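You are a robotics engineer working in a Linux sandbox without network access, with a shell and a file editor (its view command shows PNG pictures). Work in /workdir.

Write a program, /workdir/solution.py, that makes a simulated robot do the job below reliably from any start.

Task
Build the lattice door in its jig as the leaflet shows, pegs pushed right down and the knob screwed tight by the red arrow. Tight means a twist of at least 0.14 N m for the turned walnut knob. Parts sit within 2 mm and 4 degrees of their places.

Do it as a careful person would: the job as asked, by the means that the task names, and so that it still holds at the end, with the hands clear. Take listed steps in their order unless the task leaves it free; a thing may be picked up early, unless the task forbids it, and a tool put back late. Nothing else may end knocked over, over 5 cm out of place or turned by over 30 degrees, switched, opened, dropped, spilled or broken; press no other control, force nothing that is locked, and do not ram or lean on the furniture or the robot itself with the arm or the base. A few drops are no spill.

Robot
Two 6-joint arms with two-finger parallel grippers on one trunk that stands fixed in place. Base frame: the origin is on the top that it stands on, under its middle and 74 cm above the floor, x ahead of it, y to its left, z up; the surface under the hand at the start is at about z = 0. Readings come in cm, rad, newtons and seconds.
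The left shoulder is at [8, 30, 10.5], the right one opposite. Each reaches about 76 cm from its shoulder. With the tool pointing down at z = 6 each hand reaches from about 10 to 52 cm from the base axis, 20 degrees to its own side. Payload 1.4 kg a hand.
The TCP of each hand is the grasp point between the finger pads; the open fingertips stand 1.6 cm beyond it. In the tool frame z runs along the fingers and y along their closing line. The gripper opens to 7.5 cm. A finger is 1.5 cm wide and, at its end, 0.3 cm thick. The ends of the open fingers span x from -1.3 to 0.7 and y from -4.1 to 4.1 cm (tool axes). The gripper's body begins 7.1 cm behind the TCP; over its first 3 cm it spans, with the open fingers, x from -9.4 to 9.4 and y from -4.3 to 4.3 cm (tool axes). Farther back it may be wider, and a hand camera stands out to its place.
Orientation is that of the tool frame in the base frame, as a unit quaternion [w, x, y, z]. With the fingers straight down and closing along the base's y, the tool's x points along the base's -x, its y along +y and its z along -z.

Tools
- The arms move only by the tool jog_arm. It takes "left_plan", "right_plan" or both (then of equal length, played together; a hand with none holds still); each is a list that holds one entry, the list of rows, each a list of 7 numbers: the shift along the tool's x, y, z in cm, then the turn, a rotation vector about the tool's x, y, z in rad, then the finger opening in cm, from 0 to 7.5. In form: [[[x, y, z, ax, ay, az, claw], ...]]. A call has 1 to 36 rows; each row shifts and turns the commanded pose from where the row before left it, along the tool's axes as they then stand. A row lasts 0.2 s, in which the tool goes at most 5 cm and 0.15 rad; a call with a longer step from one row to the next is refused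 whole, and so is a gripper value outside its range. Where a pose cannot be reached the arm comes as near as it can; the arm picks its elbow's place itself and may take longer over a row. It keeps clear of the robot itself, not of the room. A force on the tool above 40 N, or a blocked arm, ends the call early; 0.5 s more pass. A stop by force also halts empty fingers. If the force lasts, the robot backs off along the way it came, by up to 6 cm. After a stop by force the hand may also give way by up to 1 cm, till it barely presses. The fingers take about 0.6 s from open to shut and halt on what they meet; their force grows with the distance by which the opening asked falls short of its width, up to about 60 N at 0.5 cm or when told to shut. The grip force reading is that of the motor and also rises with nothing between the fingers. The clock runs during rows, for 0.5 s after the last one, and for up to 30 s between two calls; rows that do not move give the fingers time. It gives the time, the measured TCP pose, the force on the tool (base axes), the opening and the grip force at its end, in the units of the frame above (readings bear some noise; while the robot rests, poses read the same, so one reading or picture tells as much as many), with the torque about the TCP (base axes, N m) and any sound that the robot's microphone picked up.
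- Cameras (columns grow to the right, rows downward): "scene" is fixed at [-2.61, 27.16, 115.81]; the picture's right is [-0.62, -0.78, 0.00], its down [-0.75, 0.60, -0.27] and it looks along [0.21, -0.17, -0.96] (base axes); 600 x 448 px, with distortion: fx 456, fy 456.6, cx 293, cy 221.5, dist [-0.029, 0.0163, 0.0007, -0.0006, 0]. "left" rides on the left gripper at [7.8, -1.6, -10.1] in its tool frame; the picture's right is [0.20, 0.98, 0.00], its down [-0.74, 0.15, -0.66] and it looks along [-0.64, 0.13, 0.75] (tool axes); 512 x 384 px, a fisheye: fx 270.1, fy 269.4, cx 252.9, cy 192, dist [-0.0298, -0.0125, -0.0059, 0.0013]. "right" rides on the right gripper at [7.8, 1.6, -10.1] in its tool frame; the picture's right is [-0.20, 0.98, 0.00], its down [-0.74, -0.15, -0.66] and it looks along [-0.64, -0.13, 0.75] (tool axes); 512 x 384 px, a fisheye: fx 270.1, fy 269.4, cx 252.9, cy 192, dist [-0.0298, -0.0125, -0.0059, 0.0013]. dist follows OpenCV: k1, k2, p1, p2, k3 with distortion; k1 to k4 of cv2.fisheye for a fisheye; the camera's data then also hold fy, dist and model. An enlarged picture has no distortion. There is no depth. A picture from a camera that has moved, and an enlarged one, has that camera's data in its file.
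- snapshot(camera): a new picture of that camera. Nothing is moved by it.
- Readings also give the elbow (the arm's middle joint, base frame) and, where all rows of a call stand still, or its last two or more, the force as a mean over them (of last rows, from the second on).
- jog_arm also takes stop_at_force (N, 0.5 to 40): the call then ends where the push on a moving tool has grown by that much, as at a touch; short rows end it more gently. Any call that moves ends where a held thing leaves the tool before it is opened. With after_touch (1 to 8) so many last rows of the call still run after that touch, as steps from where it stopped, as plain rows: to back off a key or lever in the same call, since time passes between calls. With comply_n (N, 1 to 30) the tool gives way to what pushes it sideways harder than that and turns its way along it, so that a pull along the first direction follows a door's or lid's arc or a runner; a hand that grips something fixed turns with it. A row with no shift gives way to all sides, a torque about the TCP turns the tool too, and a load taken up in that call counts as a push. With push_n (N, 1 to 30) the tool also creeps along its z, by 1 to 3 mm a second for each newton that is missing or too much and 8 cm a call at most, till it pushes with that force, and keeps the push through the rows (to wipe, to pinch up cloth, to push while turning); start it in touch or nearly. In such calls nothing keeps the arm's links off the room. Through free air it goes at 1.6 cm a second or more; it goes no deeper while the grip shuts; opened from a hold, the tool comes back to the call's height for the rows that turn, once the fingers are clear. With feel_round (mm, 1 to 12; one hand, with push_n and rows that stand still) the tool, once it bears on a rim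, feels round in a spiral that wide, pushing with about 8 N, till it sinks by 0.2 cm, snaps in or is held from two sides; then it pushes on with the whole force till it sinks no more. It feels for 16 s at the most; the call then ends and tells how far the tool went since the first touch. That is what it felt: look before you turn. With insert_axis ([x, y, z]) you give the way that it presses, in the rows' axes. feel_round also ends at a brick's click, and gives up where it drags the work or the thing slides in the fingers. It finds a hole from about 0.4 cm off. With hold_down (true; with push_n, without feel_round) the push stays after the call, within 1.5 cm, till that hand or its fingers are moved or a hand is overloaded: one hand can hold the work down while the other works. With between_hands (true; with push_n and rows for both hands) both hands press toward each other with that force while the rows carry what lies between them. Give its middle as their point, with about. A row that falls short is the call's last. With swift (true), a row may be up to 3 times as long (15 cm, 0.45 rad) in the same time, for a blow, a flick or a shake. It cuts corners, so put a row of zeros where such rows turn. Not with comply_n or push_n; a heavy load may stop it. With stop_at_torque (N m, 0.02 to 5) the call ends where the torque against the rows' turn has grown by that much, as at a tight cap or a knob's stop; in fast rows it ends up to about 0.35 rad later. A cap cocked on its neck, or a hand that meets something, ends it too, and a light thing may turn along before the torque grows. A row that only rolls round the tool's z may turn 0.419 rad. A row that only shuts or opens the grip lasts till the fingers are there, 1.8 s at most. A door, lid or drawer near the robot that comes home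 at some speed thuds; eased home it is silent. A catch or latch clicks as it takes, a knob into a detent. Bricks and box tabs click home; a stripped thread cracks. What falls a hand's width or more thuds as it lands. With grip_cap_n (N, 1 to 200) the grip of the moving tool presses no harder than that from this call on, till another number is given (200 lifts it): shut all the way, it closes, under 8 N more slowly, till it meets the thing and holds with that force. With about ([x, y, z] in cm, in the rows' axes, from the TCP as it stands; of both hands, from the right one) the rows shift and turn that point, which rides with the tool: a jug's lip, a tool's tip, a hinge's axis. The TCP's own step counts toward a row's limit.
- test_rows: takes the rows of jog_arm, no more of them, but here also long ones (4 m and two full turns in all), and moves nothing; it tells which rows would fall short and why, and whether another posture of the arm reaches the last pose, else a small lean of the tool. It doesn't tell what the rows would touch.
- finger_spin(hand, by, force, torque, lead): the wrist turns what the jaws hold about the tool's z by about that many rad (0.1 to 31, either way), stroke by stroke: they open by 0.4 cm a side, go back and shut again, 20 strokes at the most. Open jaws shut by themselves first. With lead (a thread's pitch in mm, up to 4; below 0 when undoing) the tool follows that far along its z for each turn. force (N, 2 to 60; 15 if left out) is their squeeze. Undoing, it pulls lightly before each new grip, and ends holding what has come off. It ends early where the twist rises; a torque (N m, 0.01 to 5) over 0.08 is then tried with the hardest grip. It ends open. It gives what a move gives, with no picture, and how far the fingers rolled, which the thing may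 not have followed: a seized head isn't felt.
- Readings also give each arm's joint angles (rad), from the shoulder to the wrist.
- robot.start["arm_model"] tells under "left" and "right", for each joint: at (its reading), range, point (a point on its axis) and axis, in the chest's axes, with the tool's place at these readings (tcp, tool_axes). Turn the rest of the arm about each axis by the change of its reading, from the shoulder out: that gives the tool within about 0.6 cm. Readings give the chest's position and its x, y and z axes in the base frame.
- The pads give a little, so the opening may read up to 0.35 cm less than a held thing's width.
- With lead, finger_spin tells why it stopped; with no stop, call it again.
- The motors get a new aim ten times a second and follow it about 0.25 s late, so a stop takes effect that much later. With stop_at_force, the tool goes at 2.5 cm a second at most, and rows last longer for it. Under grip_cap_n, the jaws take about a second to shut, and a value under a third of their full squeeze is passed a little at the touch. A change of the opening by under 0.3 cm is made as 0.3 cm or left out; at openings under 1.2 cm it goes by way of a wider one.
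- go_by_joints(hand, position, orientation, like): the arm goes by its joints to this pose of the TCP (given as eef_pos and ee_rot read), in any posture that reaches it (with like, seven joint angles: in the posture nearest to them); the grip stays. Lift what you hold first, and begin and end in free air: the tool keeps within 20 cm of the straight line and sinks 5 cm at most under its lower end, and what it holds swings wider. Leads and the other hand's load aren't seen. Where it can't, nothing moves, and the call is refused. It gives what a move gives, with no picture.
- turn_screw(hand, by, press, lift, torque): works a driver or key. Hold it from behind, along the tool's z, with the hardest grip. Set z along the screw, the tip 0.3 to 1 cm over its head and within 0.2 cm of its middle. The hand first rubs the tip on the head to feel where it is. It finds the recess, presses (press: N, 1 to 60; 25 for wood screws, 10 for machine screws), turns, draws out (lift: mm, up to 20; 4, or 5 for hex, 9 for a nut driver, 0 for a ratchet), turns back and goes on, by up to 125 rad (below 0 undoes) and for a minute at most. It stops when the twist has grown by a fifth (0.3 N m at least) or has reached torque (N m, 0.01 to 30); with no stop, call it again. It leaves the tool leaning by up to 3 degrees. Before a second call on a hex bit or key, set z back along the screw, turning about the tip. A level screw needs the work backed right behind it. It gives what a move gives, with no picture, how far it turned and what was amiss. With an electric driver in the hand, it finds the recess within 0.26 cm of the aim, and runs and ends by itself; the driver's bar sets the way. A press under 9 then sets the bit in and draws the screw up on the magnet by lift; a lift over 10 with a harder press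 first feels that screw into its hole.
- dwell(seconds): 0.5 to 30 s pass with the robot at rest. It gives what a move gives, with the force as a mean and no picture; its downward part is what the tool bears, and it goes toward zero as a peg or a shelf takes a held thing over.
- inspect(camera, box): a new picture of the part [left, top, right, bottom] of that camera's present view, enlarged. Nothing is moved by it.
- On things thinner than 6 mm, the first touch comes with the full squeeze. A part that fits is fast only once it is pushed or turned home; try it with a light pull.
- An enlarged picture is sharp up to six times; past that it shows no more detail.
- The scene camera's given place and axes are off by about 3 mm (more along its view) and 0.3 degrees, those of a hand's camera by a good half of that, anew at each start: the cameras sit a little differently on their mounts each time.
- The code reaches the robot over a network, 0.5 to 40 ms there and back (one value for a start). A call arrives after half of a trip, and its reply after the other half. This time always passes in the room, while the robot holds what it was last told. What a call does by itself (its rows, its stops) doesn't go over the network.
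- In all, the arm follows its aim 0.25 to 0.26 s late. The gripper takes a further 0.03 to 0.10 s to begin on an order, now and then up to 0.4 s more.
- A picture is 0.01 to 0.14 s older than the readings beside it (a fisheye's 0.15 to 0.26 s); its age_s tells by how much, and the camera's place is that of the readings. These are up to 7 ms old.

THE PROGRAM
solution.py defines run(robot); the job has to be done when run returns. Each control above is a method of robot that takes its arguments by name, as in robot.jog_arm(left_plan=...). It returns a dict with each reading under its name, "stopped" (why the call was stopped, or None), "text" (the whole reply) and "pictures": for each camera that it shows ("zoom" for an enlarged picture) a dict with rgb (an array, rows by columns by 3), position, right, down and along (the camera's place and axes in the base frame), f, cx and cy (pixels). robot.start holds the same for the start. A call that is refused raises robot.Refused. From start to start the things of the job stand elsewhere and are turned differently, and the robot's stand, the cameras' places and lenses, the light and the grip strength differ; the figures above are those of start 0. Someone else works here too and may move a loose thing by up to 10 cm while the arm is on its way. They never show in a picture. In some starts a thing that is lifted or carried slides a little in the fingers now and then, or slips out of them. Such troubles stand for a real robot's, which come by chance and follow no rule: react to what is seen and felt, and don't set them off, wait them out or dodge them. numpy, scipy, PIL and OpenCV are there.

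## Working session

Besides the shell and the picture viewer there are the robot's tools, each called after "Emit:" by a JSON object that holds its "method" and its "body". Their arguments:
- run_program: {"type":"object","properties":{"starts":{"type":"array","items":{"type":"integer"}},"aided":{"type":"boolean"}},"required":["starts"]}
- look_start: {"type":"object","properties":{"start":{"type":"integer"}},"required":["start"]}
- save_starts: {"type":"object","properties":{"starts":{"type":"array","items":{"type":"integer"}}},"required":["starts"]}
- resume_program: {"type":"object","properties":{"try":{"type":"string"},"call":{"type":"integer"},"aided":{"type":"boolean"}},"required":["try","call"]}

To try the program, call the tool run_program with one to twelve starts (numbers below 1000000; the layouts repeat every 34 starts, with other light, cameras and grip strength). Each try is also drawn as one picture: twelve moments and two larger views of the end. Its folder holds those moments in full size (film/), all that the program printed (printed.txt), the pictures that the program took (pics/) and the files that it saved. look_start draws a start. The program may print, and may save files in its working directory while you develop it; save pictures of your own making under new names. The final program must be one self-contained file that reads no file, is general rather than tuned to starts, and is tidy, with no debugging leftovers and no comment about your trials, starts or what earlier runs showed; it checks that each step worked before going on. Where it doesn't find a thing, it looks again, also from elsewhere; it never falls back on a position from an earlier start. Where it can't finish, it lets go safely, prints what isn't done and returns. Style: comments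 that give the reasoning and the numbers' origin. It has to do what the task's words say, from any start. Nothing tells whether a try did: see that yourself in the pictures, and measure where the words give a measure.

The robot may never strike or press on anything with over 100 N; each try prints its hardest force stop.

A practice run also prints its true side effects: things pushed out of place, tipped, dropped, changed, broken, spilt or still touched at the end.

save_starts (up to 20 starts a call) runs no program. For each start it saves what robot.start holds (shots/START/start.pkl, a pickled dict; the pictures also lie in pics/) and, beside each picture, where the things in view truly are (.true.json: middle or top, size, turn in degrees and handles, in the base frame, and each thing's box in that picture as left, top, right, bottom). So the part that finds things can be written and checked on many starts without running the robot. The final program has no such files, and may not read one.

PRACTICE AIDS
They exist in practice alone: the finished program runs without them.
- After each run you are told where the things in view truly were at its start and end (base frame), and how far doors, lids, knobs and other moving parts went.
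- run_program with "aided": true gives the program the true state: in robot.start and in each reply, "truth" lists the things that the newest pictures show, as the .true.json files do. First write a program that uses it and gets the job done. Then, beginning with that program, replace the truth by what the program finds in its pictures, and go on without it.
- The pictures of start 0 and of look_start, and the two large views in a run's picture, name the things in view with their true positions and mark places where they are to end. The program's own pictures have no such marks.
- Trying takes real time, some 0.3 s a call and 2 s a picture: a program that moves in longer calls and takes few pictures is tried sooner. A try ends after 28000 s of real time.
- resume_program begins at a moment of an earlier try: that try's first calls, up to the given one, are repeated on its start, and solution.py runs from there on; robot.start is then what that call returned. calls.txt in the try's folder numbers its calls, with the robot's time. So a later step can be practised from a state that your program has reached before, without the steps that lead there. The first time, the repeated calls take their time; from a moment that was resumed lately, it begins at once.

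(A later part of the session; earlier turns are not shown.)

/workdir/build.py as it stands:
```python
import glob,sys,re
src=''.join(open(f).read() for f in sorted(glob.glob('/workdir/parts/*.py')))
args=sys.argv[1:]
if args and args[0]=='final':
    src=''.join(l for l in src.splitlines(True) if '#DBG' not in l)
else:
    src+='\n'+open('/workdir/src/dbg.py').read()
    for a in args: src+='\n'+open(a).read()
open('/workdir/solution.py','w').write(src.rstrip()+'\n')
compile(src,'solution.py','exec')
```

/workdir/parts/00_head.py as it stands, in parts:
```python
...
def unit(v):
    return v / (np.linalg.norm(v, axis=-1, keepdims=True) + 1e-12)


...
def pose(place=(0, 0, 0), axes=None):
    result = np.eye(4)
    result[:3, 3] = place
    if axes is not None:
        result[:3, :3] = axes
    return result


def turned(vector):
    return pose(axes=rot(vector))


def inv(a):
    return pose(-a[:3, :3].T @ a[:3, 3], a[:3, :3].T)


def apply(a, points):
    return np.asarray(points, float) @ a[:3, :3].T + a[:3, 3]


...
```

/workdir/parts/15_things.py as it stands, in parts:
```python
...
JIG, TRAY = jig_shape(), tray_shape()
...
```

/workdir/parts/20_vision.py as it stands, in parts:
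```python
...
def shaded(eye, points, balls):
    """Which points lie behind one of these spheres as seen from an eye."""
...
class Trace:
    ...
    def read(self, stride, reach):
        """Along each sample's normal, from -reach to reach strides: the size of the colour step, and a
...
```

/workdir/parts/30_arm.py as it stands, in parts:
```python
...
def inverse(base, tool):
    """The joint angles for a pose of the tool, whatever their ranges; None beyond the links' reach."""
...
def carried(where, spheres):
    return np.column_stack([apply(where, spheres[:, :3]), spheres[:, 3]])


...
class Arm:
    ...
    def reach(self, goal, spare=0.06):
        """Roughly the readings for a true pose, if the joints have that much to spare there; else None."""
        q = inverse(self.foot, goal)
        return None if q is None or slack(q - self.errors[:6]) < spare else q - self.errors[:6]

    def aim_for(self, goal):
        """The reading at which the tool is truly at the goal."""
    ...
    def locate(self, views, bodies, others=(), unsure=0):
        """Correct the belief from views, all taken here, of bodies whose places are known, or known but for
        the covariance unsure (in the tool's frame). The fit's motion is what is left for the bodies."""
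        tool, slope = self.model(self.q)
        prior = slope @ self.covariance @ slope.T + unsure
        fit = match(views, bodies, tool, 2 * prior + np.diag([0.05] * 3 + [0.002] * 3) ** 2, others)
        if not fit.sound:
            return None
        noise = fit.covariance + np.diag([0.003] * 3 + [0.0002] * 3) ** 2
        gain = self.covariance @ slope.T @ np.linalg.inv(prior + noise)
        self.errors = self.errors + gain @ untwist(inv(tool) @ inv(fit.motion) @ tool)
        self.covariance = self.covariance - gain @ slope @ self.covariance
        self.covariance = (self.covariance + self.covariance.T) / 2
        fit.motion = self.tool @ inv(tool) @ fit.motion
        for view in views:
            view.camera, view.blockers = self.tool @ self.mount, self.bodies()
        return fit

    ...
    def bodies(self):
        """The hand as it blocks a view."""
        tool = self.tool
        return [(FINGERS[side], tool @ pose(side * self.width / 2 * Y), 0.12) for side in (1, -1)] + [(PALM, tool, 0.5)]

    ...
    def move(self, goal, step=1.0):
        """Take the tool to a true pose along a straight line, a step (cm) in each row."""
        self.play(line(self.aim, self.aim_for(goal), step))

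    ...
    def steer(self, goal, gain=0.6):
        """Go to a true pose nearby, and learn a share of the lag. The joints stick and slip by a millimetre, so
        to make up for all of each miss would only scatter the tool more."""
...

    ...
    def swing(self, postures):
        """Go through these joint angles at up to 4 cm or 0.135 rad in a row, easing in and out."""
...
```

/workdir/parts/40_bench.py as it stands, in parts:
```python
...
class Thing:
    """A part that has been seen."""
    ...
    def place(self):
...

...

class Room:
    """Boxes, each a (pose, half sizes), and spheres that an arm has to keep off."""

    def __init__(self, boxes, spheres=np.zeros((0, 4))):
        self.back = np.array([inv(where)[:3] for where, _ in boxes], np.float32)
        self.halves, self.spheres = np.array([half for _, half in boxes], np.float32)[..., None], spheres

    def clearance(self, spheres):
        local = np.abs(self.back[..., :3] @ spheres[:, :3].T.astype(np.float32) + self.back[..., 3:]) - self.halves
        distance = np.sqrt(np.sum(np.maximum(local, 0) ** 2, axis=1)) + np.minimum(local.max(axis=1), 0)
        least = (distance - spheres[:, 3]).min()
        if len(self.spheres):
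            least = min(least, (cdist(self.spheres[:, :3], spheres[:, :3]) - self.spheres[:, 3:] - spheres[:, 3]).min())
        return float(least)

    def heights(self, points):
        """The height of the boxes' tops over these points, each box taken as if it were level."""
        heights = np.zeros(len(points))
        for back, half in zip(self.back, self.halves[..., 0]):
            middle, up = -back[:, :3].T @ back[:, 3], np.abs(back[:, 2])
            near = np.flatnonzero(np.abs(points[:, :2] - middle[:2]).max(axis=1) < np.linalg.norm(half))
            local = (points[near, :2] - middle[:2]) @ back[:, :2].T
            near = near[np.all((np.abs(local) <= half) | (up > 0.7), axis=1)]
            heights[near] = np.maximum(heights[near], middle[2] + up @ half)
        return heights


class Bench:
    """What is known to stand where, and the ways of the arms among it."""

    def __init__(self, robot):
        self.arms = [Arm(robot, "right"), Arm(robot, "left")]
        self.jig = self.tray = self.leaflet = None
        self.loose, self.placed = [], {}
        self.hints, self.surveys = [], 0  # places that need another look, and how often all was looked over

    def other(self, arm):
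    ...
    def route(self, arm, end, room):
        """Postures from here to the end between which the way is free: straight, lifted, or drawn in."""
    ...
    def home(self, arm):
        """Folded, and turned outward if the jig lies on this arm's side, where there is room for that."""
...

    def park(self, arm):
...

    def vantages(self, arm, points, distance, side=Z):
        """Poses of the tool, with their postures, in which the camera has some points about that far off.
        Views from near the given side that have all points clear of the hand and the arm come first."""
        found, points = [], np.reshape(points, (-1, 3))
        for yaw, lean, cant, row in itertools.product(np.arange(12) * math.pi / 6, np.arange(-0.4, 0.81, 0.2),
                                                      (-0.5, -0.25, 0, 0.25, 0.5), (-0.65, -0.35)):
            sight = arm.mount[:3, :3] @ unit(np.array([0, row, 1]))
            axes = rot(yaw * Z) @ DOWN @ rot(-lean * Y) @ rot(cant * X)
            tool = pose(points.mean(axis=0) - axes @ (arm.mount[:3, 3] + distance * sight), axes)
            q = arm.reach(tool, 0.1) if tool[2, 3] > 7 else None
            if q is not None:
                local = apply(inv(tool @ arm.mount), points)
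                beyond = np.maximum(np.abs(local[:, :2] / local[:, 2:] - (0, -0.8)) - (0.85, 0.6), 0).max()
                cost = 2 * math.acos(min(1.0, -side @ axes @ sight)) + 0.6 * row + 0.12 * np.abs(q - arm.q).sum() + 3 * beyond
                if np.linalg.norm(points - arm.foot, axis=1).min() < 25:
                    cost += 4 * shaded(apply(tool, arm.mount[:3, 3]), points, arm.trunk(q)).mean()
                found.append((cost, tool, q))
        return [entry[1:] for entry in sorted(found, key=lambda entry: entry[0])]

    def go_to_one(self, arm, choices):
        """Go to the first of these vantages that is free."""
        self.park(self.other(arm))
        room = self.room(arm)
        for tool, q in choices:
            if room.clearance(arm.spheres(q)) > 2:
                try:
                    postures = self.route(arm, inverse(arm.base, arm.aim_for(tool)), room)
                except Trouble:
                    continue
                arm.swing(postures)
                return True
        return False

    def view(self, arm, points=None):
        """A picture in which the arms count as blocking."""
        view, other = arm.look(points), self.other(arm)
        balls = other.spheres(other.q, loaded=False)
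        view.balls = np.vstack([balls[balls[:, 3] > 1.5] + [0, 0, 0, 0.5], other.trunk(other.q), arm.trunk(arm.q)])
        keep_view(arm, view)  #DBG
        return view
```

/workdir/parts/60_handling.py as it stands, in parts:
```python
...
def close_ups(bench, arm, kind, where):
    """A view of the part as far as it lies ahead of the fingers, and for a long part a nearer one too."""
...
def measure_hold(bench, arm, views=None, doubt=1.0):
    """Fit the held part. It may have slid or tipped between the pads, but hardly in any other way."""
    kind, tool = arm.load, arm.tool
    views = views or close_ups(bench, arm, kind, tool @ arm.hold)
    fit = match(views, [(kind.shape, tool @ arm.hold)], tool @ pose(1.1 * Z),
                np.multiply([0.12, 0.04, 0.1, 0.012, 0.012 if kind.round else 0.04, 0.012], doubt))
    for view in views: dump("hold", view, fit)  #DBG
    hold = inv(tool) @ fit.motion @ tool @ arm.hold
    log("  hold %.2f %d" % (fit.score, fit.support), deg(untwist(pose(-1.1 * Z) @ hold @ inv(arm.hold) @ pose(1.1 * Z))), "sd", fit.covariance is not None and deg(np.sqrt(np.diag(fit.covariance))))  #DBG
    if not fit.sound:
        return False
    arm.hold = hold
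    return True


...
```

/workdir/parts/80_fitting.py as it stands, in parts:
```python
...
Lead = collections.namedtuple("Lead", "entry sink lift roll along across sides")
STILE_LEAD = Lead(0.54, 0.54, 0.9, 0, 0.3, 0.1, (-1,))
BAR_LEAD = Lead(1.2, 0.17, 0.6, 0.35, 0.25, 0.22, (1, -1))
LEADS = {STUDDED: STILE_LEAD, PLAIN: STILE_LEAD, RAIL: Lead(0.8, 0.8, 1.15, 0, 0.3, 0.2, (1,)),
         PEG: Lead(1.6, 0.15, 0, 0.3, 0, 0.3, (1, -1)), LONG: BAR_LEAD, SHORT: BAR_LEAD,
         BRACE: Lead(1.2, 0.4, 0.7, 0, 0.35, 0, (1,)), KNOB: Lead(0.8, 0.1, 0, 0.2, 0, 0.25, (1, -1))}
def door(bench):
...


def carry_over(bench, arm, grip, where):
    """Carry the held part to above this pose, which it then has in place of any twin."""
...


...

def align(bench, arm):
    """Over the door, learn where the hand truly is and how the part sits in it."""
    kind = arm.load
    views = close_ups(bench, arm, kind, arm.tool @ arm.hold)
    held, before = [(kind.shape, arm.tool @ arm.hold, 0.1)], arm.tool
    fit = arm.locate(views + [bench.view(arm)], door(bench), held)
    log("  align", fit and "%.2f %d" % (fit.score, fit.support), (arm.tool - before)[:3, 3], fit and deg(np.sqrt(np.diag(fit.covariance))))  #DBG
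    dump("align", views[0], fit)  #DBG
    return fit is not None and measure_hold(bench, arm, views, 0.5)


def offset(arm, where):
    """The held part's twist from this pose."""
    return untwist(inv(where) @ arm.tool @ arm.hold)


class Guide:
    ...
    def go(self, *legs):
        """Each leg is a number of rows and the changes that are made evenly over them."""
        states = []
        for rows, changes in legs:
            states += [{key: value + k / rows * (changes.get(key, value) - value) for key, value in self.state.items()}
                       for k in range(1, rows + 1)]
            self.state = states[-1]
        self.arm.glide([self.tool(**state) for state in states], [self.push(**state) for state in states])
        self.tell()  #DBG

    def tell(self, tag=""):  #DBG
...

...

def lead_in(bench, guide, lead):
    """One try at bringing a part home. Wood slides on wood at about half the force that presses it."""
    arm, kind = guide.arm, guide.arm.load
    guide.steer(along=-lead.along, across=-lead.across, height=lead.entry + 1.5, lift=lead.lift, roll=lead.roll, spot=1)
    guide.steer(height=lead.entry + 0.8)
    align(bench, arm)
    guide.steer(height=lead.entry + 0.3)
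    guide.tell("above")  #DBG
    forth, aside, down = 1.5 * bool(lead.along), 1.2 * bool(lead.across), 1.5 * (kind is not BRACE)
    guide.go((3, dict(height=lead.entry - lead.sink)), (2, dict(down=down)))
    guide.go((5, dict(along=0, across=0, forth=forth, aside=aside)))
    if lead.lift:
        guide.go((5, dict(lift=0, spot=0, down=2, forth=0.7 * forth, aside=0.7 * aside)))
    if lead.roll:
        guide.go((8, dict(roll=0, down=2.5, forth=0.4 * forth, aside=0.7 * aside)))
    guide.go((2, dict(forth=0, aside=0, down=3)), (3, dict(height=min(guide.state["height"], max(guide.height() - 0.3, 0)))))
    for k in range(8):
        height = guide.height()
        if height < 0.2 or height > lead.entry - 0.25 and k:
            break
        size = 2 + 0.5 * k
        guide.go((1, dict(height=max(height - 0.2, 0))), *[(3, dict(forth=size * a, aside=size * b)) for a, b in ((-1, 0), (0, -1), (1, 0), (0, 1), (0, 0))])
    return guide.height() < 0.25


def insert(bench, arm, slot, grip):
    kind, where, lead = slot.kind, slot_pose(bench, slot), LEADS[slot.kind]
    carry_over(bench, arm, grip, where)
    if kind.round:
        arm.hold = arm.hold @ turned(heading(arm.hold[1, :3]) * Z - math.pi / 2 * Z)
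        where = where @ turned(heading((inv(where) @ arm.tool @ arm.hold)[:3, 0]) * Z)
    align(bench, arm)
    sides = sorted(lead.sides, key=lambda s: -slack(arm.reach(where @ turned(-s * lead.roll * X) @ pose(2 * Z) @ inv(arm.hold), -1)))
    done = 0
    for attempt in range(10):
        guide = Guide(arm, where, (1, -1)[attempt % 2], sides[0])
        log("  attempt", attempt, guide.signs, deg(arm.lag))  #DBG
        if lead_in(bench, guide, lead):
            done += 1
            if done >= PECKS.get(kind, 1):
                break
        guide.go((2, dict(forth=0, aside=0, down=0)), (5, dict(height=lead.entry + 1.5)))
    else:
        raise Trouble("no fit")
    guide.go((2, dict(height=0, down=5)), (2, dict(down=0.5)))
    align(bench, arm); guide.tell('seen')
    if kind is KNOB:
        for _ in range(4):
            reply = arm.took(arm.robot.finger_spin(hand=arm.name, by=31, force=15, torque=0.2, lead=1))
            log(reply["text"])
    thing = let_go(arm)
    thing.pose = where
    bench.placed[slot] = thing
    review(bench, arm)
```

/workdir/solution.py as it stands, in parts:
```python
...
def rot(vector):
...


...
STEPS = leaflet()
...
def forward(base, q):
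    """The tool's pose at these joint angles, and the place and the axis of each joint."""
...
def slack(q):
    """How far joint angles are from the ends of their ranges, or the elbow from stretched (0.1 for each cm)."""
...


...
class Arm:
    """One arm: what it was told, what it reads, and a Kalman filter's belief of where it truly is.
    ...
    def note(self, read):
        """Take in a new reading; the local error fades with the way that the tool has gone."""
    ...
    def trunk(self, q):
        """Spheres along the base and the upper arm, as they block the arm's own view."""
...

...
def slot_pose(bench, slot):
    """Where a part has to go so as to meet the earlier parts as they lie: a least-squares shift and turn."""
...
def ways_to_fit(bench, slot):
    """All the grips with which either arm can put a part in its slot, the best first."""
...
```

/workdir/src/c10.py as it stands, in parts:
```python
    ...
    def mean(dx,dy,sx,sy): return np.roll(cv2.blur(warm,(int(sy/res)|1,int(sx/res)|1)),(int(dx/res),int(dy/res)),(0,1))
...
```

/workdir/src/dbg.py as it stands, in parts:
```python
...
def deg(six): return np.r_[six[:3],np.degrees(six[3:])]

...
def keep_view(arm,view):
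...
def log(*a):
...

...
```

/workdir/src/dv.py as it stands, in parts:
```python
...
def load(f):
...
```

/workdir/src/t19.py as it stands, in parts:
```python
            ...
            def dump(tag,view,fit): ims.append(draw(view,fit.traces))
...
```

```bash
cd /workdir; python3 - <<'E'
import json,glob
f=sorted(glob.glob('shots/15/pics/*scene.true.json'))[0]
d=json.load(open(f))
print(list(d))
for k,v in d.items():
    if isinstance(v,list):
        for t in v:
            if 'bar' in str(t): print(t)
E
grep -n "truth" src/*.py | head -8
```

```text
['time_s', 'things']
{'name': 'long lattice bar', 'centre': [53.1, -4.3, 0.6], 'size': [20.6, 0.5, 1.2], 'yaw': 75.0, 'tilt': 0, 'foot_top_z': [0.0, 1.2], 'box': [269, 112, 344, 138]}
{'name': 'long lattice bar', 'centre': [33.5, -0.5, 1.5], 'size': [20.6, 0.5, 1.2], 'yaw': 0.0, 'tilt': 0, 'foot_top_z': [0.9, 2.1], 'box': [313, 156, 362, 222]}
{'name': 'short lattice bar', 'centre': [33.0, -14.5, 1.5], 'size': [15.6, 0.5, 1.2], 'yaw': -114.0, 'tilt': 0, 'foot_top_z': [0.9, 2.1], 'box': [353, 157, 413, 168]}
{'name': 'short lattice bar', 'centre': [37.7, 5.0, 1.2], 'size': [15.6, 0.5, 1.2], 'yaw': 11.0, 'tilt': 26, 'foot_top_z': [0.0, 2.4], 'box': [286, 167, 333, 208]}
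{'name': 'short lattice bar', 'centre': [48.1, -29.0, 1.1], 'size': [15.6, 0.5, 1.2], 'yaw': -63.0, 'tilt': 7, 'foot_top_z': [0.0, 2.2], 'box': [379, 71, 407, 116]}
src/t19.py:3:def truth(s):
src/t19.py:9:    T=truth(s);A=np.array([t.place for t in loose]);B=np.array([t['centre'] for t in T]);M=np.eye(4)
```

```bash
cd /workdir; python3 - <<'E'
p='parts/30_arm.py';s=open(p).read()
s=s.replace("view.camera, view.blockers = self.tool @ self.mount, self.bodies()","view.camera, view.blockers[:3] = self.tool @ self.mount, self.bodies()")
open(p,'w').write(s)

p='parts/40_bench.py';s=open(p).read()
old=s[s.index('    def go_to_one(self'):s.index('    def view(self')]
new='''    def go_to_one(self, arm, choices, shun=None):
        """Go to the first of these vantages that is free: with the other arm parked, or else clear of the spheres
        through which it is going to move."""
        if shun is None:
            self.park(self.other(arm))
        room = self.room(arm)
        for tool, q in choices:
            spheres = arm.spheres(q)
            if room.clearance(spheres) > 2 and (shun is None or distance_between(spheres, shun) > 2.5):
                try:
                    postures = self.route(arm, inverse(arm.base, arm.aim_for(tool)), room)
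                except Trouble:
                    continue
                arm.swing(postures)
                return True
        return False

'''
s=s.replace(old,new)
s=s.replace('''            least = min(least, (cdist(self.spheres[:, :3], spheres[:, :3]) - self.spheres[:, 3:] - spheres[:, 3]).min())
''','''            least = min(least, distance_between(self.spheres, spheres))
''')
s=s.replace('''class Room:
''','''def distance_between(spheres, others):
    return (cdist(spheres[:, :3], others[:, :3]) - spheres[:, 3:] - others[:, 3]).min()


class Room:
''')
s=s.replace('''        keep_view(arm, view)  #DBG''','''        view.blockers += other.bodies()
        keep_view(arm, view)  #DBG''')
open(p,'w').write(s)

p='parts/60_handling.py';s=open(p).read()
s=s.replace('''np.multiply([0.12, 0.04, 0.1, 0.012, 0.012 if kind.round else 0.04, 0.012], doubt))''','''np.multiply([0.12, 0.04, 0.1, 0.012, 0.03, 0.012], doubt), bench.bodies(-0.03))''')
open(p,'w').write(s)

p='parts/80_fitting.py';s=open(p).read()
old=s[s.index('def align(bench'):s.index('def offset(')]
new='''def watch(bench, arm, where, leans):
    """A hand's camera hardly sees how high the ends of a part in its own fingers are. So the other hand goes
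    to look on from the side, clear of the part's poses in and over its place. Returns whether it could."""
    other, kind = bench.other(arm), arm.load
    postures = [arm.q] + [arm.reach(where @ lean @ inv(arm.hold), -1) for lean in leans]
    shun = np.vstack([arm.spheres(q) for q in postures if q is not None])
    points = apply(where, np.outer(np.linspace(-1, 1, 5), kind.half * X) + 1.5 * Z)
    # A round part is best seen along the closing line of the fingers or near it, a long one from abeam.
    abeam = (arm.tool if kind.round else where)[:3, 1]
    choices = []
    for sign, distance in itertools.product((1, -1), (22, 28, 35)):
        for tool, q in bench.vantages(other, points, distance + 0.5 * kind.half[0], unit(Z + sign * abeam))[:40]:
            eye = apply(tool, other.mount[:3, 3])
            sight = unit(eye - points[2])
            if abs(sight @ abeam) > 0.35 and sight[2] > 0.5 and not shaded(eye, points, shun[shun[:, 3] > 1.5]).any():
                choices.append((distance / 25 - 2 * min(abs(sight @ abeam), 0.65) + 0.1 * len(choices) / 40, tool, q))
    return bench.go_to_one(other, [choice[1:] for choice in sorted(choices, key=lambda choice: choice[0])], shun)


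def side_view(bench, arm, kind, where):
    """The watching hand's view of a part over the door, with that hand's place put right by the door."""
    points = carried(where, kind.spheres)[:, :3]
    view = bench.view(arm, np.vstack([points + 3.5 * way for way in (X, Y, -X, -Y)]))
    before = arm.tool  #DBG
    fit = arm.locate([view, bench.view(arm, apply(bench.jig, JIG.rows[:, :3]))], door(bench), [(kind.shape, where, 0.15)])
    log("  side", fit and "%.2f %d" % (fit.score, fit.support), (arm.tool - before)[:3, 3], "eye", unit(view.camera[:3, 3] - where[:3, 3]) @ where[:3, :3])  #DBG
    dump("side", view, fit)  #DBG
    return [view] if fit else []


def align(bench, arm, watched):
    """Over the door, learn where the hand truly is and how the part sits in it."""
    kind = arm.load
    views = close_ups(bench, arm, kind, arm.tool @ arm.hold)
    held, before = [(kind.shape, arm.tool @ arm.hold, 0.1)], arm.tool
    fit = arm.locate(views + [bench.view(arm)], door(bench), held)
    log("  align", fit and "%.2f %d" % (fit.score, fit.support), (arm.tool - before)[:3, 3], fit and deg(np.sqrt(np.diag(fit.covariance))))  #DBG
    dump("align", views[0], fit)  #DBG
    beside = side_view(bench, bench.other(arm), kind, arm.tool @ arm.hold) if watched else []
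    if beside:
        measure_hold(bench, arm, beside, [2, 0.3, 2, 0.3, 1.5, 0.3])
    return fit is not None and measure_hold(bench, arm, views + beside, [0.5, 1, 0.3, 1, 0.1, 1])


'''
s=s.replace(old,new)
s=s.replace("def lead_in(bench, guide, lead):","def lead_in(bench, guide, lead, watched):")
s=s.replace("align(bench, arm)\n    guide.steer(height=lead.entry + 0.3)","align(bench, arm, watched)\n    guide.steer(height=lead.entry + 0.3)")
s=s.replace('''        height = guide.height()
        if height < 0.2 or''','''        if guide.height() < 0.45:
            align(bench, arm, watched)
            guide.tell("seen")  #DBG
        height = guide.height()
        if height < 0.15 or''')
s=s.replace("    return guide.height() < 0.25","    return guide.height() < 0.15")
s=s.replace('''    align(bench, arm)
    sides = sorted''','''    sides = sorted''')
s=s.replace('''    done = 0
''','''    watched = watch(bench, arm, where, [np.eye(4), pose(lead.entry * Z) @ turned(-sides[0] * lead.roll * X)])
    log("  watched", watched)  #DBG
    align(bench, arm, watched)
    done = 0
''')
s=s.replace("if lead_in(bench, guide, lead):","if lead_in(bench, guide, lead, watched):")
s=s.replace("    align(bench, arm); guide.tell('seen')\n","")
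s=s.replace("        self.tell()  #DBG","        if SPY and self.arm.load in SPY: align(SPY[0], self.arm, True)  #DBG\n        self.tell()  #DBG")
s=s.replace("BAR_LEAD = Lead(1.2, 0.17, 0.6,","BAR_LEAD = Lead(1.2, 0.17, 0.5,")
open(p,'w').write(s)
p='src/e10.py';s=open(p).read()
s=s.replace("    n=0\n","    n=0;SPY.insert(0,bench)\n");open(p,'w').write(s)
E
echo "CP='/workdir/runs/019_start1/cp_162.pkl';UPTO=8;PECKS={LONG:2,SHORT:2,BRACE:2};SPY=[LONG,SHORT,BRACE,KNOB]" > src/e9.py; python3 build.py src/e10.py src/e9.py
```

```text
(no output)
```

Emit:
{"method": "resume_program", "body": {"try": "019_start1", "call": 162}}

```text
start 1: the program crashed; ended at 1119 s after 1032 calls; force stops 0; side effects: door long2 is still touched; picture: runs/028_start1/film.png
truly, at the start (base frame, cm): studded cherry stile middle [33.9, 31.1, 1.2], turned -1.0 degrees; cherry door rail middle [35.8, 44.0, 0.8], turned 176.0 degrees; plain cherry stile middle [34.1, 36.9, 0.8], turned -7.0 degrees; cherry door rail middle [22.6, 57.8, 0.8], turned 65.0 degrees; long lattice bar middle [58.0, -19.5, 0.6], turned -112.0 degrees; long lattice bar middle [14.1, -3.2, 0.6], turned -62.0 degrees; short lattice bar middle [30.2, -39.7, 1.1], turned -82.0 degrees; short lattice bar middle [33.5, -16.5, 1.5], turned 0.0 degrees; short lattice bar middle [44.2, -15.2, 1.5], turned 84.0 degrees; pointed walnut brace middle [29.3, -13.6, 1.5], turned -180.0 degrees; walnut peg middle [33.1, -26.9, 2.3], turned -8.0 degrees; pointed walnut brace middle [28.3, -27.3, 1.5], turned 0.0 degrees; walnut peg middle [35.8, -31.5, 2.3], turned -90.0 degrees; pointed walnut brace middle [35.0, -21.3, 1.5], turned 178.0 degrees; walnut peg middle [50.9, -36.1, 1.4], turned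 -74.0 degrees; pointed walnut brace middle [18.8, -41.4, 0.6], turned 144.0 degrees
truly, at the end (base frame, cm): studded cherry stile middle [25.4, 12.0, 2.4], turned -90.0 degrees; cherry door rail middle [34.0, 23.0, 2.0], turned 180.0 degrees; plain cherry stile middle [42.5, 11.9, 2.0], turned 90.0 degrees; cherry door rail middle [33.9, 0.9, 2.0], turned 0.0 degrees; long lattice bar middle [58.0, -19.5, 0.6], turned -112.0 degrees; long lattice bar middle [31.3, 12.8, 7.5], turned -90.0 degrees; short lattice bar middle [30.2, -39.7, 1.1], turned -82.0 degrees; short lattice bar middle [33.5, -16.5, 1.5], turned 0.0 degrees; short lattice bar middle [44.2, -15.2, 1.5], turned 84.0 degrees; pointed walnut brace middle [29.3, -13.6, 1.5], turned -180.0 degrees; pointed walnut brace middle [28.3, -27.3, 1.5], turned 0.0 degrees; walnut peg middle [25.4, 0.9, 2.6], turned -34.0 degrees; pointed walnut brace middle [35.0, -21.3, 1.5], turned 178.0 degrees; walnut peg middle [42.6, 23.0, 2.6], turned 146.0 degrees; pointed walnut brace middle [18.8, -41.4, 0.6], turned 144.0 degrees; walnut peg middle [42.5, 0.9, 2.6], turned -56.0 degrees
Traceback (most recent call last):
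  File "solution.py", line 2102, in run
    try: advance(bench,slots)
         ~~~~~~~^^^^^^^^^^^^^
  File "solution.py", line 2007, in advance
    insert(bench, carry.arm, slot, carry.grip)
    ~~~~~~^^^^^^^^^^^^^^^^^^^^^^^^^^^^^^^^^^^^
  File "solution.py", line 1974, in insert
    raise Trouble("no fit")
<run_path>.Trouble: no fit

During handling of the above exception, another exception occurred:

Traceback (most recent call last):
  File "solution.py", line 2106, in run
    recover(bench)
    ~~~~~~~^^^^^^^
  File "solution.py", line 2019, in recover
    if arm.load: raise RuntimeError  #DBG
                 ^^^^^^^^^^^^^^^^^^
RuntimeError
```

```bash
cd /workdir; cat > lg2.sh <<'E'
#!/bin/bash
# lg2.sh run start-regex include-regex n
awk "/$2/{f=1} f" runs/$1*/log.txt | grep "$3" | sed 's/  */ /g;s/\[ /[/g;s/ \]/]/g;s/ sd .*//' | cut -c1-${W:-130} | head -${4:-80}
E
chmod +x lg2.sh; ./lg2.sh 028 stile "watched\|seen\|attempt\|cost" 40;  ./lg2.sh 028 "long bar left" "far\|watched\|attempt\|side\|hold" 60
```

```text
 0 studded stile left cost 0.1 [34.123 31.979 0.8] None
 9 watched True
 11 attempt 0 [1 -1 1] [0. 0. 0. 0. 0. 0.]
 20 seen [-0.1 0.1 -0.2] far [0.8 0.3] roll -0.0
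 26 plain stile left cost 0.1 [34.171 37.861 0.8] None
 37 watched True
 39 attempt 0 [1 -1 1] [0. 0. 0. 0. 0. 0.]
 49 seen [0.7 0.6 -0.2] far [0.8 -0.3] roll 0.0
 55 rail left cost 0.1 [22.241 58.508 0.8] None
 67 watched True
 70 attempt 0 [1 1 1] [0. 0. 0. 0. 0. 0.]
 80 seen [0.2 0. 0.5] far [0. 0.5] roll -0.5
 87 rail left cost 0.1 [35.712 45.011 0.8] None
 97 watched True
 99 attempt 0 [1 1 1] [0. 0. 0. 0. 0. 0.]
 111 seen [0.9 -0.4 2.] far [0.2 -0.1] roll -0.6
 115 seen [0.3 -0.1 0.1] far [0.2 0.6] roll 0.4
 121 peg right cost 0.0 [36.854 -30.937 2.32] None
 131 watched True
 133 attempt 0 [1 1 1] [0. 0. 0. 0. 0. 0.]
 145 seen [-1.4 1.5 4.6] far [1.5 4.6] roll 0.3
 149 seen [-0.2 0.9 1.9] far [0.9 1.9] roll 0.2
 154 seen [-0.9 1.1 1.8] far [1.1 1.8] roll 0.1
 159 seen [-0.6 1.7 1.5] far [1.7 1.5] roll 0.4
 165 peg right cost 1.5 [34.139 -26.356 2.3] [18.901 1.474 1.4]
 177 peg left cost 0.0 [19.08 1.564 1.4] None
 187 watched True
 190 attempt 0 [1 1 1] [0. 0. 0. 0. 0. 0.]
 203 seen [0.1 -0.1 -0.] far [-0.1 -0.] roll -0.3
 210 peg right cost 0.6 [51.664 -27.324 1.4] None
 223 watched True
 225 attempt 0 [1 1 1] [0. 0. 0. 0. 0. 0.]
 240 seen [-0. 1.3 -1.] far [1.3 -1.] roll 1.5
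 246 peg right cost 1.5 [51.897 -35.483 1.4] [18.901 1.474 1.4]
 258 peg left cost 0.0 [19.007 1.534 1.4] None
 269 watched True
 271 attempt 0 [1 -1 1] [0. 0. 0. 0. 0. 0.]
 283 seen [0. -0.2 0.8] far [-0.2 0.8] roll 0.3
 289 long bar left cost 0.1 [14.97 -2.661 0.6] None
 297 watched False
 295 hold 0.77 197 [-0.042 -0.009 -0.065 0.109 -0.28 -0.096]
 297 watched False
 298 hold 0.67 196 [-0.141 0.01 0.017 0.003 -0.056 0.026]
 298 attempt 0 [1 1 1] [0. 0. 0. 0. 0. 0.]
 301 hold 0.67 200 [0.001 0.002 0.002 0.489 -0.025 0.032]
 302 above [-2.9 -1.3 14.4] far [-2.4 20.6] roll -20.2
 305 side 0.59 834 [0.253 -0.022 0.046] eye [-0.819 0.257 0.513]
 305 hold 0.48 34 [0.009 0.001 -0.035 -0.042 0.496 -0.049]
 305 hold 0.60 233 [-0.015 -0. 0.033 0.115 -0.255 0.03]
 305 [-3.9 -0.3 8.2] far [0. 14.3] roll -19.7
 309 side 0.58 910 [-0.029 -0.008 0.012] eye [-0.824 0.245 0.511]
 309 hold 0.52 31 [0.064 0.001 -0.077 -0.041 0.551 -0.027]
 309 hold 0.57 230 [-0.028 -0.002 0.001 0.029 -0.149 0.159]
 309 [0.9 0.7 10.1] far [2.9 14.2] roll -19.8
 314 side 0.57 899 [-0.013 0.003 0.002] eye [-0.815 0.242 0.526]
 314 hold 0.55 33 [-0.026 0.001 -0.043 -0.048 0.125 -0.055]
 314 hold 0.57 231 [0.033 -0.002 0.032 0.044 -0.068 -0.006]
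 314 [1. 0.7 9.9] far [2.2 11.8] roll -19.8
 318 side 0.59 868 [-0.003 -0.003 0.008] eye [-0.811 0.407 0.42]
 318 hold 0.58 33 [0.012 0.001 -0.002 -0.051 -1.071 -0.028]
 319 hold 0.62 229 [-0.026 -0.008 -0.008 -0.486 -0.1 0.111]
 319 [0.7 0.8 7.5] far [3. 12.5] roll -0.7
 322 side 0.57 867 [-0.001 0.003 -0.003] eye [-0.814 0.41 0.412]
 322 hold 0.63 35 [-0.022 0.001 0.02 -0.037 -0.677 -0.035]
 323 hold 0.64 231 [0.016 0.001 0.006 0.042 -0.033 0.029]
 323 [0.6 0.9 7.4] far [2.8 12.3] roll 0.2
 328 side 0.58 863 [0.003 0.004 -0.011] eye [-0.807 0.427 0.407]
 328 hold 0.61 45 [-0.072 0.001 0.001 -0.05 -0.806 -0.058]
 328 hold 0.66 242 [0.045 0.003 0.053 0.071 -0.195 -0.138]
 328 [-5.8 -0.6 3.2] far [-2.6 12.7] roll -0.4
 332 side 0.58 938 [0.008 0.01 -0.011] eye [-0.817 0.42 0.395]
 332 hold 0.62 24 [0.012 0.001 -0.062 -0.02 0.438 -0.031]
 332 hold 0.64 222 [0.005 -0.005 0.019 0.137 -0.097 -0.021]
 332 [2.7 1.8 24.9] far [2.4 23.4] roll 0.7
 332 attempt 1 [-1 1 1] [0.029 -0.015 0.034 0.041 -0.064 -0.013]
 335 hold 0.69 198 [-0.015 0.002 0.062 0.429 -0.264 0.158]
 336 above [-2.9 -2.5 15.4] far [-2.4 19.3] roll -20.2
 339 side 0.56 858 [0.003 -0. -0.005] eye [-0.795 0.24 0.557]
 339 hold 0.67 30 [-0.103 0.002 -0.093 -0.045 -0.019 -0.071]
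 339 hold 0.54 229 [0.041 -0.006 0.009 0.034 0.103 -0.082]
 339 [-4.2 -0.4 8.4] far [0.7 15.] roll -19.9
 343 side 0.55 871 [0. 0.012 0.009] eye [-0.794 0.245 0.557]
 343 hold 0.65 31 [-0.035 0.001 -0.05 -0.042 0.043 -0.048]
 343 hold 0.56 232 [0.031 -0.008 0.007 0.031 0.076 -0.077]
 343 [-3. -0.2 8.6] far [2. 14.3] roll -19.9
 347 side 0.55 875 [0. 0.008 0.007] eye [-0.798 0.243 0.551]
 347 hold 0.62 33 [0.038 0. -0.012 -0.038 0.699 -0.017]
 348 hold 0.55 234 [-0.041 -0.003 -0.004 0.031 -0.177 0.088]
 348 [-2.8 -0.2 8.5] far [2.1 13.4] roll -20.4
 353 side 0.56 856 [-0. 0.005 0.005] eye [-0.795 0.417 0.44]
 353 hold 0.72 30 [0.124 -0. 0.045 -0.046 1.179 0.008]
 353 hold 0.62 231 [-0.018 0.005 -0.004 -0.403 -0.053 0.075]
 353 [-3.5 0.4 5.8] far [1.5 13.8] roll -1.0
 357 side 0.56 852 [-0. 0.003 0.003] eye [-0.796 0.416 0.44]
 357 hold 0.77 28 [-0.008 0.001 -0.033 -0.038 1.819 -0.01]
 357 hold 0.63 232 [0.009 -0. 0.007 0.019 -0.03 -0.009]
 357 [-3.8 0.5 3.5] far [1.6 13.6] roll -0.3
 363 side 0.55 868 [-0.003 0.004 0.005] eye [-0.794 0.424 0.436]
 363 hold 0.75 30 [-0.009 0. -0.015 -0.033 1.589 -0.009]
 363 hold 0.64 233 [0.018 0.001 0.008 0.07 -0.087 0.073]
```

```bash
cd /workdir; python3 - <<'E'
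p='parts/80_fitting.py';s=open(p).read()
old=s[s.index('def watch(bench'):s.index('def side_view(')]
new='''def watch(bench, arm, where, leans):
    """A hand's camera hardly sees how high the ends of a part in its own fingers are. So the other hand goes
    to look on from the side, clear of the part's poses in and over its place. Returns whether it could."""
    other, kind = bench.other(arm), arm.load
    postures = [arm.q] + [arm.reach(where @ lean @ inv(arm.hold), -1) for lean in leans]
    shun = np.vstack([arm.spheres(q) for q in postures if q is not None])
    points = apply(where, np.outer((-1, -0.7, 0, 0.7, 1), kind.half * X) + Z)
    abeam, choices = (arm.tool if kind.round else where)[:3, 1], []  # the fingers' closing line
    for distance in (22, 28, 35, 42):
        for tool, q in bench.vantages(other, points, distance + 0.4 * kind.half[0]):
            eye = apply(tool, other.mount[:3, 3])
            sight = unit(eye - points[2])
            hidden = shaded(eye, points, np.vstack([shun[shun[:, 3] > 1.5], other.trunk(q)])).mean()
            if abs(sight @ abeam) > 0.3 and sight[2] > 0.45 and hidden < 0.5:
                choices.append((distance / 25 - 3 * min(abs(sight @ abeam), 0.65) - sight[2] + 3 * hidden + framing(other, tool, points), tool, q))
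    return bench.go_to_one(other, [choice[1:] for choice in sorted(choices, key=lambda choice: choice[0])], shun)


'''
s=s.replace(old,new);open(p,'w').write(s)
p='parts/40_bench.py';s=open(p).read()
s=s.replace('''                local = apply(inv(tool @ arm.mount), points)
                beyond = np.maximum(np.abs(local[:, :2] / local[:, 2:] - (0, -0.8)) - (0.85, 0.6), 0).max()
                cost = 2 * math.acos(min(1.0, -side @ axes @ sight)) + 0.6 * row + 0.12 * np.abs(q - arm.q).sum() + 3 * beyond
''','''                cost = 2 * math.acos(min(1.0, -side @ axes @ sight)) + 0.12 * np.abs(q - arm.q).sum() + framing(arm, tool, points)
''')
s=s.replace('''class Bench:
''','''def framing(arm, tool, points):
    """What it costs to have these points low in the picture, where the fingers are, or beyond its rim."""
    local = apply(inv(tool @ arm.mount), points)
    flat = local[:, :2] / local[:, 2:]
    return 0.6 * flat[:, 1].mean() + 3 * np.maximum(np.abs(flat - (0, -0.8)) - (0.85, 0.6), 0).max()


class Bench:
''')
open(p,'w').write(s)
E
cat > src/stub.py <<'E'
import sys,pickle,time,json,glob
sys.path.insert(0,'/workdir')
import solution as S
from solution import *
S.log=lambda *a:None
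class Rb:
    def __init__(s,n): s.start=pickle.load(open(f'/workdir/shots/{n}/start.pkl','rb'))
def play(self,aims=(),opening=None,rest=1,**k):
    if opening is not None: self.opening=opening
    self.width=self.opening if not self.load else self.width
    aims=list(aims)
    if aims: self.aim=aims[-1];self.note(self.aim)
Arm.play=play
def blank(y0,n=0):
    b=Bench(Rb(n));b.jig=pose((34,y0,0));b.tray=pose((33,y0-30,0))
    b.leaflet=(pose((60,y0+5,0),rot(0.52*Y))@pose((7.7,0,15)),(8,22,16))
    for a in b.arms: a.errors[:]=0;a.play([forward(a.base,b.home(a))[0]])
    return b
E
cat > src/t22.py <<'E'
from stub import *
for y0 in map(float,sys.argv[1:]):
    b=blank(y0);out=[];t0=time.time()
    for slot in [s for st in STEPS for s in st]:
        fits=ways_to_fit(b,slot);where=slot_pose(b,slot);lead=LEADS[slot.kind];o=slot.kind.name[:3]+':'
        for arm in b.arms:
            c=next((c for c in fits if c.arm is arm),None)
            if c is None or c.cost>fits[0].cost+1.5: continue
            b.park(b.other(arm));b.park(arm)
            arm.load,arm.hold,arm.width=slot.kind,inv(c.grip.tool),c.grip.width
            carry_over(b,arm,c.grip,where)
            sides=sorted(lead.sides, key=lambda s: -slack(arm.reach(where @ turned(-s * lead.roll * X) @ pose(2 * Z) @ inv(arm.hold), -1)))
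            ok=watch(b,arm,where,[np.eye(4), pose(lead.entry * Z) @ turned(-sides[0] * lead.roll * X)])
            w=b.other(arm);e=apply(w.tool,w.mount[:3,3])-where[:3,3]
            o+=' %s%.1f'%(arm.name[0],c.cost)+('(%d,%.1f)'%(np.linalg.norm(e),abs(unit(e)@arm.tool[:3,1])) if ok else '(NO)')
            arm.load=None
        out.append(o);b.placed[slot]=Thing(slot.kind,where)
    print(y0,int(time.time()-t0),' | '.join(out))
E
python3 build.py; (python3 src/t22.py -21 -10 0 & python3 src/t22.py 12 25; wait)
```

```text
-21.0 17 stu: r0.1(33,0.4) | pla: r0.1(40,0.6) | rai: r0.1(26,0.7) | rai: r0.1(26,0.8) l1.2(32,0.7) | peg: r0.0(35,0.8) | peg: r0.0(35,0.6) l0.0(NO) | peg: r0.0(35,0.7) | peg: r0.0(35,0.7) | lon: r0.1(NO) | lon: r0.1(NO) | sho: r0.3(25,0.7) | sho: r0.3(25,0.7) | sho: r0.3(25,0.7) | bra: r0.3(29,0.7) | bra: r0.3(36,0.7) l0.9(24,0.3) | bra: r0.3(29,0.8) | bra: r0.3(29,0.7) | kno: r0.0(29,0.8)
-10.0 29 stu: r0.1(33,0.6) l0.6(NO) | pla: r0.1(33,0.7) | rai: r0.1(26,0.8) | rai: r0.1(26,0.7) l0.1(26,0.7) | peg: r0.0(28,0.8) | peg: r0.0(35,0.6) l0.0(35,0.6) | peg: r0.0(28,0.8) | peg: r0.6(35,0.7) l0.6(28,0.8) | lon: r0.1(46,0.6) l0.9(NO) | lon: r0.1(39,0.7) l1.2(39,0.7) | sho: r0.3(25,0.7) l1.2(31,0.7) | sho: r0.3(25,0.7) l1.7(31,0.4) | sho: r0.3(25,0.7) l0.6(25,0.7) | bra: r0.3(29,0.7) l1.5(NO) | bra: r0.3(29,0.8) l0.3(36,0.4) | bra: r0.3(29,0.8) | bra: r0.3(29,0.6) l0.9(29,0.7) | kno: r0.0(29,0.8) l0.0(23,0.3)
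0.0 30 stu: r0.1(40,0.5) l0.1(40,0.5) | pla: r0.9(33,0.6) l0.9(33,0.6) | rai: r0.1(26,0.8) l1.2(32,0.7) | rai: r1.2(32,0.7) l0.1(26,0.8) | peg: r0.0(28,0.8) l0.0(NO) | peg: r0.0(NO) l0.0(28,0.8) | peg: r0.0(35,0.7) | peg: l0.0(28,0.8) | lon: r0.1(39,0.7) l0.1(NO) | lon: r0.3(39,0.7) l0.3(39,0.7) | sho: r0.3(25,0.7) l0.3(25,0.7) | sho: r0.3(25,0.7) l0.6(25,0.7) | sho: r0.6(25,0.7) l0.3(25,0.7) | bra: r0.3(29,0.7) l0.9(29,0.8) | bra: r0.9(29,0.8) l0.3(29,0.7) | bra: r0.3(29,0.8) | bra: l0.3(29,0.8) | kno: r0.0(36,0.6) l0.0(36,0.6)Traceback (most recent call last):
  File "/workdir/src/t22.py", line 9, in <module>
    b.park(b.other(arm));b.park(arm)
    ~~~~~~^^^^^^^^^^^^^^
  File "/workdir/solution.py", line 1083, in park
    arm.swing(self.route(arm, self.home(arm), self.room(arm)))
              ~~~~~~~~~~^^^^^^^^^^^^^^^^^^^^^^^^^^^^^^^^^^^^^
  File "/workdir/solution.py", line 1069, in route
    raise Trouble(f"no free way for the {arm.name} arm")
solution.Trouble: no free way for the left arm
```

```bash
cd /workdir; cat > src/t23.py <<'E'
from stub import *
for y0,name,si in ((-21,'right',8),(0,'left',8),(12,'left',8),(25,'left',8),(25,'left',9),(0,'left',4),(0,'right',5)):
    b=blank(y0);slots=[s for st in STEPS for s in st]
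    for s in slots[:si]: b.placed[s]=Thing(s.kind,slot_pose(b,s))
    slot=slots[si];arm=b.arms[name=='left'];other=b.other(arm);kind=slot.kind
    c=next(c for c in ways_to_fit(b,slot) if c.arm is arm);where=slot_pose(b,slot);lead=LEADS[slot.kind]
    arm.load,arm.hold,arm.width=slot.kind,inv(c.grip.tool),c.grip.width
    carry_over(b,arm,c.grip,where)
    for side in (1,-1):
        leans=[np.eye(4), pose(lead.entry * Z) @ turned(-side* lead.roll * X)]
        postures = [arm.q] + [arm.reach(where @ lean @ inv(arm.hold), -1) for lean in leans]
        shun = np.vstack([arm.spheres(q) for q in postures if q is not None])
        points = apply(where, np.outer((-1, -0.7, 0, 0.7, 1), kind.half * X) + Z)
        abeam=arm.tool[:3,1];room=b.room(other);cnt=collections.Counter();best=[]
        for distance in (22, 28, 35, 42):
            for tool, q in b.vantages(other, points, distance + 0.4 * kind.half[0]):
                eye = apply(tool, other.mount[:3, 3]);sight = unit(eye - points[2])
                if abs(sight@abeam)<.3 or sight[2]<.45: cnt['angle']+=1;continue
                hidden = shaded(eye, points, np.vstack([shun[shun[:, 3] > 1.5], other.trunk(q)])).mean()
                sp=other.spheres(q)
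                k=('H' if hidden>=.5 else '')+('R' if room.clearance(sp)<2 else '')+('S' if distance_between(sp,shun)<2.5 else '')
                if not k:
                    try: b.route(other,q,room);k='ok'
                    except Trouble: k='route'
                cnt[k]+=1
        print(y0,name,kind.name,'side',side,'slack %.2f'%slack(postures[2]),'camera dir',arm.tool[:2,0].round(1),'lean',(where[:3,:3]@rot(-side*lead.roll*X))[:2,2].round(1),dict(cnt))
E
python3 src/t23.py
```

```text
-21 right long bar side 1 slack 0.74 camera dir [ 0. -1.] lean [-0.3  0. ] {'angle': 191, 'HRS': 65, 'RS': 33, 'HS': 3, 'H': 8, 'HR': 11, 'R': 13}
-21 right long bar side -1 slack 0.18 camera dir [ 0. -1.] lean [ 0.3 -0. ] {'angle': 191, 'HRS': 30, 'RS': 63, 'route': 5, 'R': 28, 'S': 1, 'H': 4, 'ok': 1, 'HR': 1}
0 left long bar side 1 slack 0.62 camera dir [-0.  1.] lean [-0.3  0. ] {'angle': 195, 'HRS': 144, 'RS': 46, 'HS': 5, 'S': 4, 'R': 13, 'H': 6, 'HR': 2}
0 left long bar side -1 slack -0.14 camera dir [-0.  1.] lean [ 0.3 -0. ] {'angle': 195, 'HRS': 69, 'RS': 109, 'HR': 1, 'R': 26, 'ok': 10, 'S': 2, 'HS': 1, 'H': 2}
12 left long bar side 1 slack 0.81 camera dir [-0.  1.] lean [-0.3  0. ] {'angle': 220, 'HRS': 104, 'RS': 44, 'HS': 3, 'S': 1, 'H': 15, 'HR': 4, 'ok': 2, 'R': 13}
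12 left long bar side -1 slack 0.12 camera dir [-0.  1.] lean [ 0.3 -0. ] {'angle': 220, 'HRS': 48, 'RS': 89, 'HR': 1, 'ok': 14, 'R': 27, 'S': 2, 'H': 5}
25 left long bar side 1 slack 0.66 camera dir [-0.  1.] lean [-0.3  0. ] {'angle': 166, 'HRS': 49, 'RS': 23, 'HS': 2, 'H': 13, 'R': 10, 'HR': 5}
25 left long bar side -1 slack 0.19 camera dir [-0.  1.] lean [ 0.3 -0. ] {'angle': 166, 'HRS': 17, 'RS': 50, 'ok': 9, 'S': 1, 'H': 5, 'R': 20}
25 left long bar side 1 slack 0.81 camera dir [-0.  1.] lean [-0.3  0. ] {'angle': 120, 'HRS': 38, 'RS': 17, 'HS': 3, 'S': 3, 'H': 14, 'ok': 2, 'R': 8, 'HR': 3}
25 left long bar side -1 slack 0.10 camera dir [-0.  1.] lean [ 0.3 -0. ] {'angle': 120, 'HRS': 10, 'RS': 44, 'ok': 15, 'S': 2, 'H': 5, 'R': 12}
0 left peg side 1 slack 0.37 camera dir [1.  0.3] lean [0.  0.3] {'angle': 250, 'HRS': 81, 'RS': 99}
0 left peg side -1 slack -1.00 camera dir [1.  0.3] lean [ 0.  -0.3] {'angle': 250, 'HRS': 78, 'RS': 102}
0 right peg side 1 slack -1.00 camera dir [ 1.  -0.3] lean [0.  0.3] {'angle': 250, 'HRS': 78, 'RS': 102}
0 right peg side -1 slack 0.37 camera dir [ 1.  -0.3] lean [ 0.  -0.3] {'angle': 250, 'HRS': 81, 'RS': 99}
```

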